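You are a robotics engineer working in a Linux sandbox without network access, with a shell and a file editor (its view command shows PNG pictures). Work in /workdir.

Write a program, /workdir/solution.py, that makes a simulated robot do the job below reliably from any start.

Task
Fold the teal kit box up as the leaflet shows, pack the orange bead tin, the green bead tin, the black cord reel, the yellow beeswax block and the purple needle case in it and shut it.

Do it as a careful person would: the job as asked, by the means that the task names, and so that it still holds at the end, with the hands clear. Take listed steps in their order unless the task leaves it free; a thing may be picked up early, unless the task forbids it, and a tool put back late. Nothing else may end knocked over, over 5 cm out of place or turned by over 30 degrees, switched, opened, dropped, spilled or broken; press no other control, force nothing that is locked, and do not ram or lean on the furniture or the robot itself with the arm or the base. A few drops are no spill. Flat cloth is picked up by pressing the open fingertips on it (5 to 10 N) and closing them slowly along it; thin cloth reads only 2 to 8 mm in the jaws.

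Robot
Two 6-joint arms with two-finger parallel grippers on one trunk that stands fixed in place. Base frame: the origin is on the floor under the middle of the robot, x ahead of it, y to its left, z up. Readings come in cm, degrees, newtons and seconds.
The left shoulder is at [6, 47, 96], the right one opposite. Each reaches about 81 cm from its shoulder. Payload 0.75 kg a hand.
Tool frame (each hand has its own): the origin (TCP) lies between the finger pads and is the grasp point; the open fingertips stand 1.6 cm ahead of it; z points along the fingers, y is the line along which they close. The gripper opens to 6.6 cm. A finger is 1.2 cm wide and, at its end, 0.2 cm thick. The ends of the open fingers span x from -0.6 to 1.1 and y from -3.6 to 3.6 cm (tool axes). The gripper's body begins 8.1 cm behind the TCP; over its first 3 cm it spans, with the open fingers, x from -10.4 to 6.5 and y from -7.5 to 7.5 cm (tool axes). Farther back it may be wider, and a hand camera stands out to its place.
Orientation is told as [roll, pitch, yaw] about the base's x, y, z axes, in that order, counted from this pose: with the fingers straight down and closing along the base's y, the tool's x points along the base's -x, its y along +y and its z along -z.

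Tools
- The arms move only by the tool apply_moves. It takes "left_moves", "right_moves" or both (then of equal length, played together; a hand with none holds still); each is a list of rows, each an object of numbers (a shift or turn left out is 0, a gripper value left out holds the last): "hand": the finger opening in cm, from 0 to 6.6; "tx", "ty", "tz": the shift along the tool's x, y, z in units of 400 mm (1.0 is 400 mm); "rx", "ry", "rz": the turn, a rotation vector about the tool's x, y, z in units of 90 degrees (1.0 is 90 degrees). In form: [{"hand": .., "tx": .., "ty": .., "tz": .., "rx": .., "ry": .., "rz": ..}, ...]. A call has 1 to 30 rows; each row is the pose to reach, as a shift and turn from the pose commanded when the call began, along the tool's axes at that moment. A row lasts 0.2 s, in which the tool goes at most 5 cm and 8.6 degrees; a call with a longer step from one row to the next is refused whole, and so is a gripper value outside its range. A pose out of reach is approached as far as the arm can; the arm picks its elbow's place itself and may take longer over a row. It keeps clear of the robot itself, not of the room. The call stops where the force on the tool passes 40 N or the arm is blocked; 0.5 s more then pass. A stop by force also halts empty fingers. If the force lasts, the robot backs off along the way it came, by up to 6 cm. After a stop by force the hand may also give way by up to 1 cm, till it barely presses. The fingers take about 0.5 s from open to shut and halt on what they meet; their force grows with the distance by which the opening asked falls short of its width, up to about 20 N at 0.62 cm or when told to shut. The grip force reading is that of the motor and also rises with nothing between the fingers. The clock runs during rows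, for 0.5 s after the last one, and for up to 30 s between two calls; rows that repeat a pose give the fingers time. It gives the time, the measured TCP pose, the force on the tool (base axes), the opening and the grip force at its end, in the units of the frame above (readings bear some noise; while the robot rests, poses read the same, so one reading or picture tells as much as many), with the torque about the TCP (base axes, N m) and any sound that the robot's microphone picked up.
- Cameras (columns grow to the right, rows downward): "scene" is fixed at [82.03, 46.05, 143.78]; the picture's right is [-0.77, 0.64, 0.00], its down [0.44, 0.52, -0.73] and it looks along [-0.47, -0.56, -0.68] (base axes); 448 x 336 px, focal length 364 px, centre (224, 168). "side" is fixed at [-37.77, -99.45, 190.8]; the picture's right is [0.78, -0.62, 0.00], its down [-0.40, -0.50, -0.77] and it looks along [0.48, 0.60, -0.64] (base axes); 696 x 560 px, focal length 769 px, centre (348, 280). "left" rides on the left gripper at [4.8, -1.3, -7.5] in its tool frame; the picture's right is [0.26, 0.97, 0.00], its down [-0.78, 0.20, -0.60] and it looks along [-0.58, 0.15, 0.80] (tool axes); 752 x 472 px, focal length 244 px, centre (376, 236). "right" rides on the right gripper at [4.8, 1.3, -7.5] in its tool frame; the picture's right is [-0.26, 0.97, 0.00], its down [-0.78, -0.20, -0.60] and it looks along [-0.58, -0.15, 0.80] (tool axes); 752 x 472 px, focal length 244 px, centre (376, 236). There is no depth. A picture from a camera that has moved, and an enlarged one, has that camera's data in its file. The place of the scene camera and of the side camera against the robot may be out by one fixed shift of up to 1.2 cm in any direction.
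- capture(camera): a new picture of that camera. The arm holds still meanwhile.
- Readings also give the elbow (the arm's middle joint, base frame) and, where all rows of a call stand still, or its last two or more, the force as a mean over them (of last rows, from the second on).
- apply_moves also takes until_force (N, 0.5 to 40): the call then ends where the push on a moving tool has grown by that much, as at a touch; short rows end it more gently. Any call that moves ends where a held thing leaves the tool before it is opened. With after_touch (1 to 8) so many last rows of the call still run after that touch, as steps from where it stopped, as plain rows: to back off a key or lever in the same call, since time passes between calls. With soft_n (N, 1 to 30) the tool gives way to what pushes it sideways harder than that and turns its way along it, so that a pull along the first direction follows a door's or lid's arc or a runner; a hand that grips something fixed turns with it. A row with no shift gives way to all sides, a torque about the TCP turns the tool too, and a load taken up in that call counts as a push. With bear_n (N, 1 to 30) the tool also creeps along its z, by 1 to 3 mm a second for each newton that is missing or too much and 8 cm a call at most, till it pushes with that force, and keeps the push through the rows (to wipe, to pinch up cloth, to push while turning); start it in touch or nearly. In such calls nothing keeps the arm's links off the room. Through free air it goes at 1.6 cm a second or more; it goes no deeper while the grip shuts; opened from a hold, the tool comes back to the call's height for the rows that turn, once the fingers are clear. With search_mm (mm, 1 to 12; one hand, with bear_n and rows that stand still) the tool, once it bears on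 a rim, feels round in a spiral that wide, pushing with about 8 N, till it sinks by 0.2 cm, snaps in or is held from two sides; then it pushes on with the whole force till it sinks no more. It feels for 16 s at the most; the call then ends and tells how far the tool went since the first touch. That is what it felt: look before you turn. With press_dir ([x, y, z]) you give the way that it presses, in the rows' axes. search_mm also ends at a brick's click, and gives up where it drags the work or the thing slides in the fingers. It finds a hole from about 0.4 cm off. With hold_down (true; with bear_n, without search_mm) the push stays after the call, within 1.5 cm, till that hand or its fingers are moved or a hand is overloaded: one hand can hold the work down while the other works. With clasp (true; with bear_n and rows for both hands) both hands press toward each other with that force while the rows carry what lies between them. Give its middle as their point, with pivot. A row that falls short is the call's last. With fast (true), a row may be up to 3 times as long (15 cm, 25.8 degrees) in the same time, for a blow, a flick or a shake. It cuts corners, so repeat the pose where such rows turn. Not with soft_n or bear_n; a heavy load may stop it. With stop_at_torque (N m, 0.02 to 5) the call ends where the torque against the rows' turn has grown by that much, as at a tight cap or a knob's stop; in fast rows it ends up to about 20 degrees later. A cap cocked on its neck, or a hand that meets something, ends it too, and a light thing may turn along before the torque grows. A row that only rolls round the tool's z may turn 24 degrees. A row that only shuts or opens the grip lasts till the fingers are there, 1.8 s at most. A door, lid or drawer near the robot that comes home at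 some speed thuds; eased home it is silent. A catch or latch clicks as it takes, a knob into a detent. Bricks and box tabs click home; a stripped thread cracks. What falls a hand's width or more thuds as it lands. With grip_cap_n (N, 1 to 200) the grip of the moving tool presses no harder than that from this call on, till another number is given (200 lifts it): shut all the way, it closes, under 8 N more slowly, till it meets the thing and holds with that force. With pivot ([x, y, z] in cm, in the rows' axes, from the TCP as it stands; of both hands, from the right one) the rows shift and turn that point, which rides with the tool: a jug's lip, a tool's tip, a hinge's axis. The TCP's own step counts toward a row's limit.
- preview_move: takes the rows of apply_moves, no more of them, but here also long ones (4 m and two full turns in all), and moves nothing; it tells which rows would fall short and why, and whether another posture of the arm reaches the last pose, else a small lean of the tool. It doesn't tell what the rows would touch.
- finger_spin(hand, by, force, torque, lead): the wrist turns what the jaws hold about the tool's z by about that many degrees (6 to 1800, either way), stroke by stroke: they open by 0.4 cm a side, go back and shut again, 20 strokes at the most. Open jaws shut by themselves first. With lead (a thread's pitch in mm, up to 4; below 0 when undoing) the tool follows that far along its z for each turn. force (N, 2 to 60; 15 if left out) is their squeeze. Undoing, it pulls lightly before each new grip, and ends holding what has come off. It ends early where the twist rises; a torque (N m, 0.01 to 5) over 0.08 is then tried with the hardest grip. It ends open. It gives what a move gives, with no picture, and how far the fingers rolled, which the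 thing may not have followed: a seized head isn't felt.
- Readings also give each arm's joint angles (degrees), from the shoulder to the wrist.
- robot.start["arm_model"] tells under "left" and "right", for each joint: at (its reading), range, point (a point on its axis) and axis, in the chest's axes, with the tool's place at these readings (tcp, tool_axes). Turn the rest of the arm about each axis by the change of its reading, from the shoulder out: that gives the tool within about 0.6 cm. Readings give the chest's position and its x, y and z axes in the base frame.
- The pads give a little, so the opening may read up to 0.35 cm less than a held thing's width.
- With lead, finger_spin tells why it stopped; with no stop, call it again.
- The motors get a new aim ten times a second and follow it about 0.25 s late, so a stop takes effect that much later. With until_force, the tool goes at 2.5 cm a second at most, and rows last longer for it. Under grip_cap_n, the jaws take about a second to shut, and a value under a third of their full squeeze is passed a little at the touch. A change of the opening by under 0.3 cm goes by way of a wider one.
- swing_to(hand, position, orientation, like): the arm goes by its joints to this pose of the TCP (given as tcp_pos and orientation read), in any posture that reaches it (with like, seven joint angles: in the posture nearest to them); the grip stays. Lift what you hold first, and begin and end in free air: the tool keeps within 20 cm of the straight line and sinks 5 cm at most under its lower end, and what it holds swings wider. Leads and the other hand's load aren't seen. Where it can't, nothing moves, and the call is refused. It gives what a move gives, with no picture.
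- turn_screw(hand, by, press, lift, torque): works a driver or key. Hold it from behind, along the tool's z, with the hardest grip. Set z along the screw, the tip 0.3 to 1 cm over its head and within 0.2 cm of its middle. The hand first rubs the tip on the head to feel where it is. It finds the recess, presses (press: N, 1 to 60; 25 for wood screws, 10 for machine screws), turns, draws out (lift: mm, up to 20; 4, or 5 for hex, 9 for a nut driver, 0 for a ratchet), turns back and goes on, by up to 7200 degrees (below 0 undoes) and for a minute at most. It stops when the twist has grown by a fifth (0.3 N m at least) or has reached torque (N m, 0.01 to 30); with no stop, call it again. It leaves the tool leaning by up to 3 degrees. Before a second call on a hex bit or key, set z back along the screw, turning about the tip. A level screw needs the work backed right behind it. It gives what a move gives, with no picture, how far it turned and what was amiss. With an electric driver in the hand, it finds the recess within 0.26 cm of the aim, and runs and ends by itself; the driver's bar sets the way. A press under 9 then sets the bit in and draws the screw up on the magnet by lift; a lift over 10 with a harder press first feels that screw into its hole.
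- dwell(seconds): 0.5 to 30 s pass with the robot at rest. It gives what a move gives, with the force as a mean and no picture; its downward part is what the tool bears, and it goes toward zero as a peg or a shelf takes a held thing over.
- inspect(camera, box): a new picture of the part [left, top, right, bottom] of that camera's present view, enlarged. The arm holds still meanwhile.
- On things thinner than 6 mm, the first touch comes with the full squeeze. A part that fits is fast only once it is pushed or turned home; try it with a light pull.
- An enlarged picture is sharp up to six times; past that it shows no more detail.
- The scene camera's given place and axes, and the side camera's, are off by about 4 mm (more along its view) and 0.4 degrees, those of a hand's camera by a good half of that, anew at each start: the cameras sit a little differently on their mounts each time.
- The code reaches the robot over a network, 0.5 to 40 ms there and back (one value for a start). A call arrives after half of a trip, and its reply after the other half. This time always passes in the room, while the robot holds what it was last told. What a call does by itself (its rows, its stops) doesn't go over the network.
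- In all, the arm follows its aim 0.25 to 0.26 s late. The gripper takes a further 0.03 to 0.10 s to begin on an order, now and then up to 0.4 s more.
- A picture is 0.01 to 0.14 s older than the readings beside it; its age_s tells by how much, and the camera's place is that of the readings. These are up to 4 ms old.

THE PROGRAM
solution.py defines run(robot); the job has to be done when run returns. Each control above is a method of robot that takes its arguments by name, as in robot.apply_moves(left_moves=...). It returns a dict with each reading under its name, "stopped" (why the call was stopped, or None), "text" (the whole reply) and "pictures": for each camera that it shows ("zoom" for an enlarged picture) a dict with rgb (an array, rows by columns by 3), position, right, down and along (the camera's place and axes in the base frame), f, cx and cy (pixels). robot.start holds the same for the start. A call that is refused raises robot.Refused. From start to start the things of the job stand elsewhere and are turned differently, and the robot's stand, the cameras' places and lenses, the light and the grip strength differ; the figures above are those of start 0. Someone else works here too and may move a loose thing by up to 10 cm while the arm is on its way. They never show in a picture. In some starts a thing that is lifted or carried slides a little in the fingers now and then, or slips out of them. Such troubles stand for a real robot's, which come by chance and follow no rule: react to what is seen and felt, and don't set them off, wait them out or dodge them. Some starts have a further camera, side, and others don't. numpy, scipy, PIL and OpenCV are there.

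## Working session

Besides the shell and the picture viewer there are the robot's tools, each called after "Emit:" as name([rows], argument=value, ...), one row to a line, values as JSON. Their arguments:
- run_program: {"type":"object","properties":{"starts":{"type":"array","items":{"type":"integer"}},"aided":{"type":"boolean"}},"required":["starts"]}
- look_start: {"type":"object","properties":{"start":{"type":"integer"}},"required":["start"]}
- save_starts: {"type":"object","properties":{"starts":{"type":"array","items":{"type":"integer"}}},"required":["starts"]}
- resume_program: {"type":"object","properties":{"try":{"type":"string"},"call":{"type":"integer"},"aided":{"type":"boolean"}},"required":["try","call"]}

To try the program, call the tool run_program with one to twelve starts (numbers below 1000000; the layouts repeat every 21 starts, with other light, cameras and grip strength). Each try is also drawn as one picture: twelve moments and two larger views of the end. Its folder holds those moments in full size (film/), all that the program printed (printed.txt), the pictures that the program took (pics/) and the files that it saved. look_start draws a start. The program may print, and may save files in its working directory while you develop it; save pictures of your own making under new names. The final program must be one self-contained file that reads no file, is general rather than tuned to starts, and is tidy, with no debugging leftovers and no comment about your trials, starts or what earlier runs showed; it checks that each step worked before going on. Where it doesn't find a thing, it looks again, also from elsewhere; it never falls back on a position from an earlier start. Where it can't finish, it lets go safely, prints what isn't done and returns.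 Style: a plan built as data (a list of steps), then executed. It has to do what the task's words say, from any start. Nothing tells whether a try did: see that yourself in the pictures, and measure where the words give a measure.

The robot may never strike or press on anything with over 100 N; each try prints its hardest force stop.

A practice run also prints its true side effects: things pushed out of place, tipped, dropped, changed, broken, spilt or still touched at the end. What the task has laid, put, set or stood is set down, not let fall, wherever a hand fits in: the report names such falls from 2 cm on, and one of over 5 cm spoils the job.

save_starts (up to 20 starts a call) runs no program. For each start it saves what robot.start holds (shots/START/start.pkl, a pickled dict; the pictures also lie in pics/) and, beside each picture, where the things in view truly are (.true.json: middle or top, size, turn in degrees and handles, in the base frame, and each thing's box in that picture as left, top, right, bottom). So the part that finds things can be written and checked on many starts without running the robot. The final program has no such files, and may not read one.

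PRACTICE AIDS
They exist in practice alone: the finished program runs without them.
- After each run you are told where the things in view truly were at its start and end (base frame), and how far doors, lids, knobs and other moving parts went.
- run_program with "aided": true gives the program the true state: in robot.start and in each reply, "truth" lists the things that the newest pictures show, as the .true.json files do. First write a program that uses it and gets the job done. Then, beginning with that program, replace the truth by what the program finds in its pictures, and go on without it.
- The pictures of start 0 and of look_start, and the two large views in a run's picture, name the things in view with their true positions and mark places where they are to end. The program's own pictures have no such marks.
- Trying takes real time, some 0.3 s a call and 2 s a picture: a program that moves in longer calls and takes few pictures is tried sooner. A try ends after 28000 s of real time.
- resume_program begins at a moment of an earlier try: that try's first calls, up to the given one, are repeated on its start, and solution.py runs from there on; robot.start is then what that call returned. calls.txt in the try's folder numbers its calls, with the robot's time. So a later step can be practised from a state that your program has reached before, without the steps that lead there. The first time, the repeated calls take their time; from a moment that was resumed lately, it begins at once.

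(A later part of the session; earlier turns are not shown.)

```bash
cd /workdir; cat src/b_box.py
```

```text
# ---------------------------------------------------------------- the box model

def rectangle(half, near, far):
    return [(-half, near), (half, near), (half, far), (-half, far)]


def blank_panels():
    """name: (parent, a point of the crease, the direction away from it, outlines) in the flat blank."""
    tabs = [[(s * 3.05, -15.5), (s * 3.25, -15.8), (s * 6.45, -15.8), (s * 6.6, -15.5)] for s in (1, -1)]
    panels = {
        'base': (None, (0, 0), (0, 1), [rectangle(8.65, -6.4, 6.4)]),
        'front wall': ('base', (0, -6.4), (0, -1), [rectangle(8.8, -10.7, -6.4)]),
        'wall top': ('front wall', (0, -10.7), (0, -1), [rectangle(8.43, -11.35, -10.7)]),
        'inner wall': ('wall top', (0, -11.35), (0, -1),
                       [[(-8.15, -15.5), (8.15, -15.5), (8.42, -11.35), (-8.42, -11.35)]] + tabs),
        'back wall': ('base', (0, 6.4), (0, 1), [rectangle(8.75, 6.4, 10.75)]),
        'lid': ('back wall', (0, 10.75), (0, 1), [rectangle(8.2, 10.75, 22.55)]),
        'flap': ('lid', (0, 22.55), (0, 1), [[(-7.8, 22.55), (7.8, 22.55), (6.6, 26.15), (-6.6, 26.15)]]),
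    }
    for name, s in (('left', -1), ('right', 1)):
        for part, parent, point, away, outline in (
                ('side', 'base', (8.65, 0), (1, 0), [(8.65, -6.1), (13, -6.1), (13, 6.15), (8.65, 6.15)]),
                ('front ear', name + ' side', (10.8, -6.1), (0, -1),
                 [(8.95, -6.1), (8.95, -11.65), (11.85, -11.65), (12.85, -9.7), (12.85, -6.1)]),
                ('back ear', name + ' side', (10.8, 6.15), (0, 1),
                 [(8.95, 6.15), (8.95, 11.2), (11.8, 11.2), (12.85, 9.25), (12.85, 6.15)]),
                ('wing', 'lid', (8.2, 18), (1, 0),
                 [(8.2, 11.45), (9.4, 11.9), (10.3, 12.95), (11.75, 15.35), (11.75, 20.65), (8.2, 21.95)])):
            mirror = np.array([s, 1])
            panels[f'{name} {part}'] = (parent, mirror * point, mirror * away, [mirror * outline])
    return panels


PANELS = blank_panels()
NAMES = list(PANELS)
SLOT = {name: i + 2 for i, name in enumerate(NAMES) if i}  # a state is x, y, yaw and the creases' angles
STATE = len(NAMES) + 2


def blank_shapes():
    """Points along the card's edges, points on its faces, and the planes that bound each piece."""
    edges, faces, planes, owners = [], [], [], []
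    for i, (_, _, _, outlines) in enumerate(PANELS.values()):
        for outline in outlines:
            corners = np.array(outline, float)
            bounds = [(0, 0, 1, CARD), (0, 0, -1, 0)]
            for a, b in zip(corners, np.roll(corners, -1, 0)):
                length = norm(b - a)
                along = (b - a) / length
                out = np.array([along[1], -along[0]])
                out *= np.sign(out @ (a - corners.mean(0)))
                bounds.append((*out, 0, out @ a))
                if length > 1:
                    edges += [(i, *(a + along * t), z, *along, 0) for z in (0, CARD)
                              for t in np.linspace(0.3, length - 0.3, int(length / 0.55))]
            grid = np.mgrid[-12.6:13:1.4, -15.1:26:1.4].reshape(2, -1).T
            inside = np.all([grid @ bound[:2] < bound[3] for bound in bounds[2:]], 0)
            faces += [(i, *point, CARD / 2) for point in grid[inside]]
            planes.append(bounds + bounds[-1:] * (8 - len(bounds)))
            owners.append(i)
    return np.array(edges), np.array(faces), np.array(planes), np.array(owners)


def carried_by():
    """Entry [i, j] tells whether panel i turns with crease j."""
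    table = np.eye(len(NAMES), dtype=bool)
    for i, name in enumerate(NAMES[1:], 1):
        table[i] |= table[NAMES.index(PANELS[name][0])]
    return table


EDGES, FACES, PLANES, PLANE_PANEL = blank_shapes()
EDGE_PANEL = EDGES[:, 0].astype(int)
CARRIED = carried_by()


class Box:
    """The box in one state: where each panel, crease and edge lies."""

    def __init__(self, state):
        self.state = np.array(state, float)
        self.origin, self.axes = on_table(self.state), turn(UP * self.state[2])
        rots, shifts, pivots, hinges = [self.axes], [self.origin], [self.origin], [UP]
        for name in NAMES[1:]:
            parent, point, away, _ = PANELS[name]
            rot, shift = rots[NAMES.index(parent)], shifts[NAMES.index(parent)]
            point = np.array([*point, CARD / 2])
            pivots.append(shift + rot @ point)
            hinges.append(rot @ [away[1], -away[0], 0])
            rots.append(turn(hinges[-1] * self[name]) @ rot)
            shifts.append(pivots[-1] - rots[-1] @ point)
        self.rots, self.shifts, self.pivots, self.hinges = map(np.array, (rots, shifts, pivots, hinges))

    def __getitem__(self, name):
        return self.state[SLOT[name]]

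    def folded(self, angles):
        state = self.state.copy()
        for name, angle in angles.items():
            state[SLOT[name]] = angle
        return Box(state)

    @property
    def place(self):
        return self.state[:3]

    def moved(self, place):
        return Box([*place, *self.state[3:]])

    def at(self, x, y, z=0.0):
        return self.origin + self.axes @ [x, y, z]

    def points(self, table):
        panel = table[:, 0].astype(int)
        return np.einsum('nij,nj->ni', self.rots[panel], table[:, 1:4]) + self.shifts[panel]

    def shows_face(self, eye, rays):
        """Which rays meet a teal face first, rather than a brown edge or nothing."""
        normals = np.einsum('pij,pkj->kpi', self.rots[PLANE_PANEL], PLANES[..., :3])
        depth = PLANES[..., 3].T + np.sum(normals * (self.shifts[PLANE_PANEL] - eye), 2)
        slope = normals.astype(np.float32) @ rays.T.astype(np.float32) + np.float32(1e-9)
        reach = depth.astype(np.float32)[..., None] / slope
        entries = np.where(slope < 0, reach, np.float32(0))
        entry, leave = entries.max(0), np.where(slope > 0, reach, np.float32(1e6)).min(0)
        hit = np.where((entry < leave) & (entry > 0), entry, np.inf)
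        return np.where(entries[:2].max(0) == entry, hit, np.inf).min(0) < np.minimum(hit.min(0) + 1e-4, 1e5)


# ---------------------------------------------------------------- seeing the box

FINGER_OUTLINES = (np.array([(-9, 128), (90, 148), (303, 151), (304, 190), (186, 414), (120, 480), (-9, 480)]),
                   np.array([(456, 192), (615, 273), (760, 297), (760, 480), (495, 480), (481, 440), (439, 215)]))
HAND_LENS = 244.0, np.array([376.0, 236.0])
CAMERA_WOBBLE = np.array([0.03] * 3 + [0.0015] * 3)
ARM_DOUBT = np.array([0.04, 0.03, 0.03, 0.07, 0.07, 0.07, 0.2, 0.2, 0.25, 0.005, 0.005, 0.005])


def finger_outlines(side):
    """The open fingers' outlines in a hand camera, as slopes of the rays."""
    return [(outline - HAND_LENS[1]) / HAND_LENS[0] * [1 if side == 'left' else -1, 1] for outline in FINGER_OUTLINES]


class View:
    """A picture, and the camera's pose as far as the arm's errors are known."""

    def __init__(self, picture, arm=None):
        self.arm, self.f, self.centre = arm, picture['f'], np.array([picture['cx'], picture['cy']]) - 0.5
        self.rgb = cv2.GaussianBlur(picture['rgb'].astype(np.float32), (0, 0), 0.8)
        self.teal = self.rgb[..., 1:].mean(2) - self.rgb[..., 0]
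        self.clear = np.ones(self.teal.shape, np.float32)
        self.eye, self.axes, self.wobble = np.array(picture['position']), camera_axes(picture), np.zeros(6)
        if arm:
            cv2.fillPoly(self.clear, [np.int32(o * self.f + self.centre) for o in finger_outlines(arm.side)], 0)
            rot = self.axes @ arm.mount[1].T
            self.joints = inverse(arm.side, self.eye - rot @ arm.mount[0], rot)[0]
            self.pose_camera()
        is_teal = self.teal > 0.22 * self.rgb[..., 1] + 2
        self.card = np.where(is_teal, 1, np.where(self.rgb.max(2) < 60, 0, -1)).astype(np.float32) * self.clear

    def pose_camera(self):
        arm = self.arm
        tcp, self.tool, self.pivots, self.hinges = forward(arm.side, self.joints + arm.errors[:6])
        self.eye = tcp + self.tool @ (arm.mount[0] + arm.errors[6:9] + self.wobble[:3])
        self.axes = self.tool @ turn(np.degrees(arm.errors[9:] + self.wobble[3:])) @ arm.mount[1]

    def project(self, points):
        local = (points - self.eye) @ self.axes
        depth = np.maximum(local[..., 2], 0.1)
        return self.centre + self.f * local[..., :2] / depth[..., None], depth

    def rays(self, pixels):
        return np.concatenate([(pixels - self.centre) / self.f, np.ones_like(pixels[..., :1])], -1) @ self.axes.T

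    @staticmethod
    def sample(image, pixels):
        return cv2.remap(image, np.clip(pixels, -9, 9999).astype(np.float32), None, cv2.INTER_LINEAR)

    def colours(self, points):
        """The colours at a grid of points; not a number where they can't be seen."""
        pixels, depth = self.project(points)
        seen = (self.sample(self.clear, pixels) > 0.99) & (depth > 5)
        return np.where(seen[..., None], self.sample(self.rgb, pixels) + 8, np.nan)

    def match(self, box, radius, chosen=slice(None)):
        """Looks for the card's visible edges within a distance of where the model has them."""
        index = np.arange(len(EDGES))[chosen]
        points = box.points(EDGES[index])
        pixels, depth = self.project(points)
        along = self.project(points + 0.1 * np.einsum('nij,nj->ni', box.rots[EDGE_PANEL[index]], EDGES[index, 4:]))[0] - pixels
        length = norm(along, axis=1) + 1e-9
        across = along[:, ::-1] * [1, -1] / length[:, None]
        keep = (depth > 4) & (length * depth > 0.035 * self.f) & (self.sample(self.clear, pixels[None])[0] > 0.99)
        index, pixels, depth, across = index[keep], pixels[keep], depth[keep], across[keep]
        faces = box.shows_face(self.eye, self.rays(np.concatenate([pixels - 0.7 * across, pixels + 0.7 * across])))
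        sign = faces[:len(index)].astype(int) - faces[len(index):]
        index, pixels, depth, across = (a[sign != 0] for a in (index, pixels, depth, across * sign[:, None]))
        if not len(index):
            return Matches(self, index, pixels, across, np.zeros(0, bool))
        span = max(2.0, radius * self.f / np.median(depth))
        steps = np.arange(-np.ceil(span) - 2, np.ceil(span) + 2.1, 0.5)
        line = pixels[:, None] + across[:, None] * steps[:, None]
        teal, clear = self.sample(self.teal, line), self.sample(self.clear, line) > 0.99
        drop = teal[:, :-4] - teal[:, 4:]
        inner = np.pad(teal, ((0, 0), (2, 2)), 'edge')
        inner, outer = inner[:, :-8], inner[:, 8:]
        real = (inner > 8) & (inner - outer > 0.6 * (inner + 12)) & clear[:, :-4] & clear[:, 4:]
        peak = real[:, 1:-1] & (drop[:, 1:-1] >= drop[:, :-2]) & (drop[:, 1:-1] > drop[:, 2:])
        best = np.where(peak, abs(steps[3:-3]), np.inf).argmin(1)
        rows = np.arange(len(index))
        before, top, after = (drop[rows, best + k] for k in range(3))
        offset = steps[3:-3][best] + 0.25 * (before - after) / np.minimum(before - 2 * top + after, -1e-6)
        return Matches(self, index, pixels + across * offset[:, None], across, peak[rows, best])


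class Matches(NamedTuple):
    """Edge points that a view should show, where they were seen, and which were found at all."""
    view: View
    index: np.ndarray
    pixels: np.ndarray
    across: np.ndarray
    found: np.ndarray

    def misfit(self, box):
        """Distances of the found edges from the model's, and their slopes by state and by arm error."""
        view, index, across = self.view, self.index[self.found], self.across[self.found]
        points = box.points(EDGES[index])
        pixels, depth = view.project(points)
        error = np.sum((pixels - self.pixels[self.found]) * across, 1) * depth / view.f
        normal = np.column_stack([across, -np.sum(across * (pixels - view.centre), 1) / view.f]) @ view.axes.T

        def by_turn(pivots, hinges):
            return np.cross(points, normal) @ hinges.T - normal @ np.cross(hinges, pivots).T

        by_state = np.radians(by_turn(box.pivots, box.hinges)) * CARRIED[EDGE_PANEL[index]]
        by_arm = [by_turn(view.pivots, view.hinges), normal @ view.tool, by_turn(view.eye[None], view.tool.T)]
        return error, np.column_stack([normal[:, :2], by_state]), -np.column_stack(by_arm)


def adjust(box, matches, prior, doubt, scale, wobble=CAMERA_WOBBLE, arms=(), rounds=3):
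    """Robust least squares over the box's state, each view's wobble and, if given, the arms' errors."""
    first_view = STATE + 12 * len(arms)
    sigma = np.concatenate([doubt, *[ARM_DOUBT] * len(arms), *[wobble] * len(matches)])
    for _ in range(rounds):
        now = np.concatenate([box.state - prior, *[arm.errors for arm in arms], *[m.view.wobble for m in matches]])
        information, pull = np.diag(sigma ** -2.0), now / sigma ** 2
        for k, match in enumerate(matches):
            error, by_state, by_arm = match.misfit(box)
            slopes = np.zeros((len(error), len(sigma)))
            slopes[:, :STATE], slopes[:, first_view + 6 * k:first_view + 6 * k + 6] = by_state, by_arm[:, 6:]
            if match.view.arm in arms:
                first = STATE + 12 * arms.index(match.view.arm)
                slopes[:, first:first + 12] = by_arm
            weighted = slopes.T / (1 + (error / scale) ** 2) / max(0.12, scale) ** 2
            information += weighted @ slopes
            pull += weighted @ error
        change = -np.linalg.solve(information, pull)
        box = Box(box.state + change[:STATE])
        for k, arm in enumerate(arms):
            arm.errors = arm.errors + change[STATE + 12 * k:STATE + 12 * k + 12]
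        for k, match in enumerate(matches):
            match.view.wobble = match.view.wobble + change[first_view + 6 * k:first_view + 6 * k + 6]
            match.view.pose_camera()
    return box, np.sqrt(np.diag(np.linalg.inv(information)))[:STATE]


def refine(box, views, prior, doubt, radii=(1.6, 0.8, 0.4, 0.2), **options):
    """Draws the model onto the edges in the pictures, from coarse to fine."""
    for radius in radii:
        box, spread = adjust(box, [view.match(box, radius) for view in views], prior, doubt, radius / 3, **options)
    return box, spread


def agreement(box, views, radius=0.13, chosen=slice(None)):
    """For each panel, how many edge points are found, and how many should be."""
    matches = [view.match(box, radius, chosen) for view in views]
    panels = np.concatenate([EDGE_PANEL[m.index] for m in matches])
    found = np.concatenate([m.found for m in matches])
    return np.bincount(panels, found, len(NAMES)), np.bincount(panels, None, len(NAMES))


def merit(box, views, radius=0.13, chosen=slice(None)):
    found, due = agreement(box, views, radius, chosen)
    return found.sum() - 0.4 * due.sum()


def search(box, views, span, yaw_span=180, count=3):
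    """Places near the box's where its shape best covers the teal in the pictures."""
    shape = box.moved((0, 0, 0)).points(FACES)

    def scan(points, middle, reach, step, yaws):
        shifts = np.mgrid[-reach:reach + 0.1:step, -reach:reach + 0.1:step, 0:1].reshape(3, -1).T + [*middle, 0]
        results = []
        for yaw in yaws:
            spots = points @ turn(UP * yaw).T + shifts[:, None]
            cover = sum(view.sample(view.card, view.project(spots)[0]).sum(1) for view in views)
            results.append((cover.max(), *shifts[cover.argmax(), :2], wrap(yaw)))
        return sorted(results, reverse=True)

    rough = []
    for _, *place in scan(shape[::3], box.state[:2], span, 2.0, box.state[2] + np.arange(-yaw_span, yaw_span + 1, 10.0)):
        if len(rough) < count and all(abs(wrap(place[2] - other[2])) > 25 for other in rough):
            rough.append(place)
    return [box.moved(scan(shape, place[:2], 2.1, 0.7, place[2] + np.arange(-9, 10, 3.0))[0][1:]) for place in rough]


def guess_creases(box, views, names, doubt):
    """Tries other angles for some creases and keeps the state that fits best."""
    chosen = CARRIED[EDGE_PANEL][:, [NAMES.index(name) for name in names]].any(1) & (np.arange(len(EDGES)) % 2 == 0)
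    ticks = np.arange(0, 111, (5, 11, 18)[min(len(names), 3) - 1])
    trials = [box.folded(dict(zip(names, angles)))
              for angles in np.stack(np.meshgrid(*[ticks] * len(names)), -1).reshape(-1, len(names))]
    trials.sort(key=lambda trial: -merit(trial, views, 0.15 + 0.15 * len(names), chosen))
    fits = [refine(trial, views, trial.state, doubt, (0.6, 0.3, 0.2))[0] for trial in trials[:len(names) + 1]]
    best = max(fits, key=lambda fit: merit(fit, views))
    gain = agreement(best, views)[0].sum() - agreement(box, views)[0].sum()
    return best if gain > 2 and merit(best, views) > merit(box, views) else box


def fit_box(box, views, doubt):
    """The state that fits the pictures, its spread, and the share of due edges that were found."""
    prior = box.state
    fits = [refine(box, views, prior, doubt, radii)[0] for radii in ((1.6, 0.8, 0.4, 0.2), (0.5, 0.3, 0.2))]
    box = max(fits, key=lambda fit: merit(fit, views))
    groups = [['left side'], ['right side'], ['front wall', 'wall top', 'inner wall'], ['back wall', 'lid']]
    groups += [[name] for name in NAMES if name.endswith(('ear', 'wing', 'flap'))]
    for group in groups:
        found, due = agreement(box, views)
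        names = [name for name in group if doubt[SLOT[name]] > 5]
        panels = [NAMES.index(name) for name in group]
        if names and any(found[i] < 0.6 * due[i] + 1 for i in panels if NAMES[i] != 'wall top'):
            box = guess_creases(box, views, names, doubt)
    box, spread = refine(box, views, box.state, doubt, (0.2,))
    found, due = agreement(box, views)
    return box, spread, found.sum() / max(due.sum(), 60)
```

```bash
cd /workdir; grep -n "look\|^= est\|^# " runs/089_start4/log.txt | tail -26 | head -14 | cut -c1-130; ls runs/089_start4/pics | tail -32 | head -12 | paste -sd' '; ls runs/089_start4/ck*| tail -3
```

```text
121:  278 look 0 0.61 [] w6.59 g0 F1/0 | FW0 WT66 IW2 @45.6,29.2,-41 t0
122:  280 look 1 0.73 [] w6.59 g0 F-2/0 | FW0 WT66 IW2 @45.6,29.2,-41 t0
123:  282 look 2 0.83 [] w6.59 g0 F-0/-1 | FW0 WT66 IW2 @45.6,29.2,-41 t0
125:  292 look 0 0.94 [] w6.57 g0 F-3/-1 | FW0 WT65 IW1 @32.8,3.9,180 t0
131:  314 look 0 0.88 [0.78] w6.57 g0 F2/3 | FW28 WT65 IW1 @33.0,2.8,-180 t0
132:= est FW27 WT56 IW12 BW-4 LID5 FL-2 LS77 LF73 LB-11 RS79 RF77 RB-7 RW-2 @33.3,3.0,-180
135:# inner wall call 314 t=544
140:  331 look 0 0.97 [0.77,6.51,7.58] w6.59 g0 F-5/2 | FW44 WT59 IW1 @33.5,-1.3,-179 t0
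141:= est FW40 WT58 IW9 BW-7 LID7 LS78 LF73 LB-13 RS80 RF79 RB-9 @33.9,-1.3,-178
144:# inner wall call 331 t=569
146:  340 look 0 0.66 [] w6.55 g0 F-4/2 | FW42 WT59 IW1 @33.1,3.9,180 t0
147:  342 look 1 0.66 [] w6.55 g0 F-1/0 | FW42 WT59 IW1 @33.1,3.9,180 t0
148:  344 look 2 0.83 [] w6.55 g0 F2/1 | FW42 WT59 IW1 @33.1,3.9,180 t0
161:  375 look 0 0.65 [0.57,1.0,1.0] w6.59 g0 F-4/4 | FW89 WT81 IW98 @33.2,4.0,179 t0
412_right.json 412_right.png 422_zoom.json 422_zoom.png 424_zoom.json 424_zoom.png 426_left.json 426_left.png 428_left.json 428_left.png 429_scene.json 429_scene.png
runs/089_start4/ck_63.pkl
runs/089_start4/ck_73.pkl
runs/089_start4/ck_85.pkl
```

```bash
cd /workdir && wc src/* && cat dev/extra.py && cat mk.py && ls runs | tail -20
```

```text
   349   1711  14560 src/a_core.py
   336   2133  17695 src/b_box.py
   243   1555  12462 src/c_room.py
   578   3339  28931 src/d_tasks.py
   546   3516  30984 src/e_job.py
  2052  12254 104632 total
_mp=make_plan
def make_plan():
    p=_mp(); p[1]=(p[1][0],p[1][1][:2]); return p
_n2=Job.note
def _note2(s,*v):
    if v[0] in('roll','upright','narrow'):
        r=s.robot.capture(camera='right'); cv2.imwrite('r%d.png'%s.robot.n,r['pictures']['right']['rgb'][::,::,::-1])
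        v=(*v[:2],_true(s.robot,['left side','left front ear','right side','right front ear']).split('@')[0],*v[2:])
    _n2(s,*v)
Job.note=_note2
#!/usr/bin/env python3
"""mk.py final | mk.py STOP [LIMIT] [try:ck ...]"""
import sys,glob,base64,py_compile,os,time,re
os.chdir('/workdir'); s=''.join(open(f).read() for f in sorted(glob.glob('src/*.py')))
if sys.argv[1]!='final':
    a=sys.argv[1:]; cks={}
    for item in a[2:]:
        t,n=item.split(':'); log=open(f'runs/{t}/log.txt').read()
        T=float(re.search(rf'^# .* call {n} t=(\d+)',log,re.M)[1])
        calls=[l.split() for l in open(f'runs/{t}/calls.txt') if l[0].isdigit()]
        c=[int(c[0]) for c in calls if abs(float(c[1])-T)<1.2 and c[3] in('inspect','capture')]
        cks[T]=(c[-1],base64.b64encode(open(f'runs/{t}/ck_{n}.pkl','rb').read()).decode()); print(t,'call',c[-1])
    s+=f'\nSTOP={a[0]}\nLIMIT={a[1] if len(a)>1 else 3000}\nCKS={cks!r}\n'+open('dev/harness.py').read()
    if os.path.exists('dev/extra.py'): s+=open('dev/extra.py').read()
open('solution.py','w').write(s); py_compile.compile('solution.py',doraise=True); print(time.strftime('%H:%M'),len(s.splitlines()))
086_start4
086_start9
087_start0
087_start1
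087_start2
087_start3
087_start4
087_start9
088_start0
088_start1
088_start2
088_start3
088_start4
088_start9
089_start0
089_start1
089_start2
089_start3
089_start4
089_start9
```

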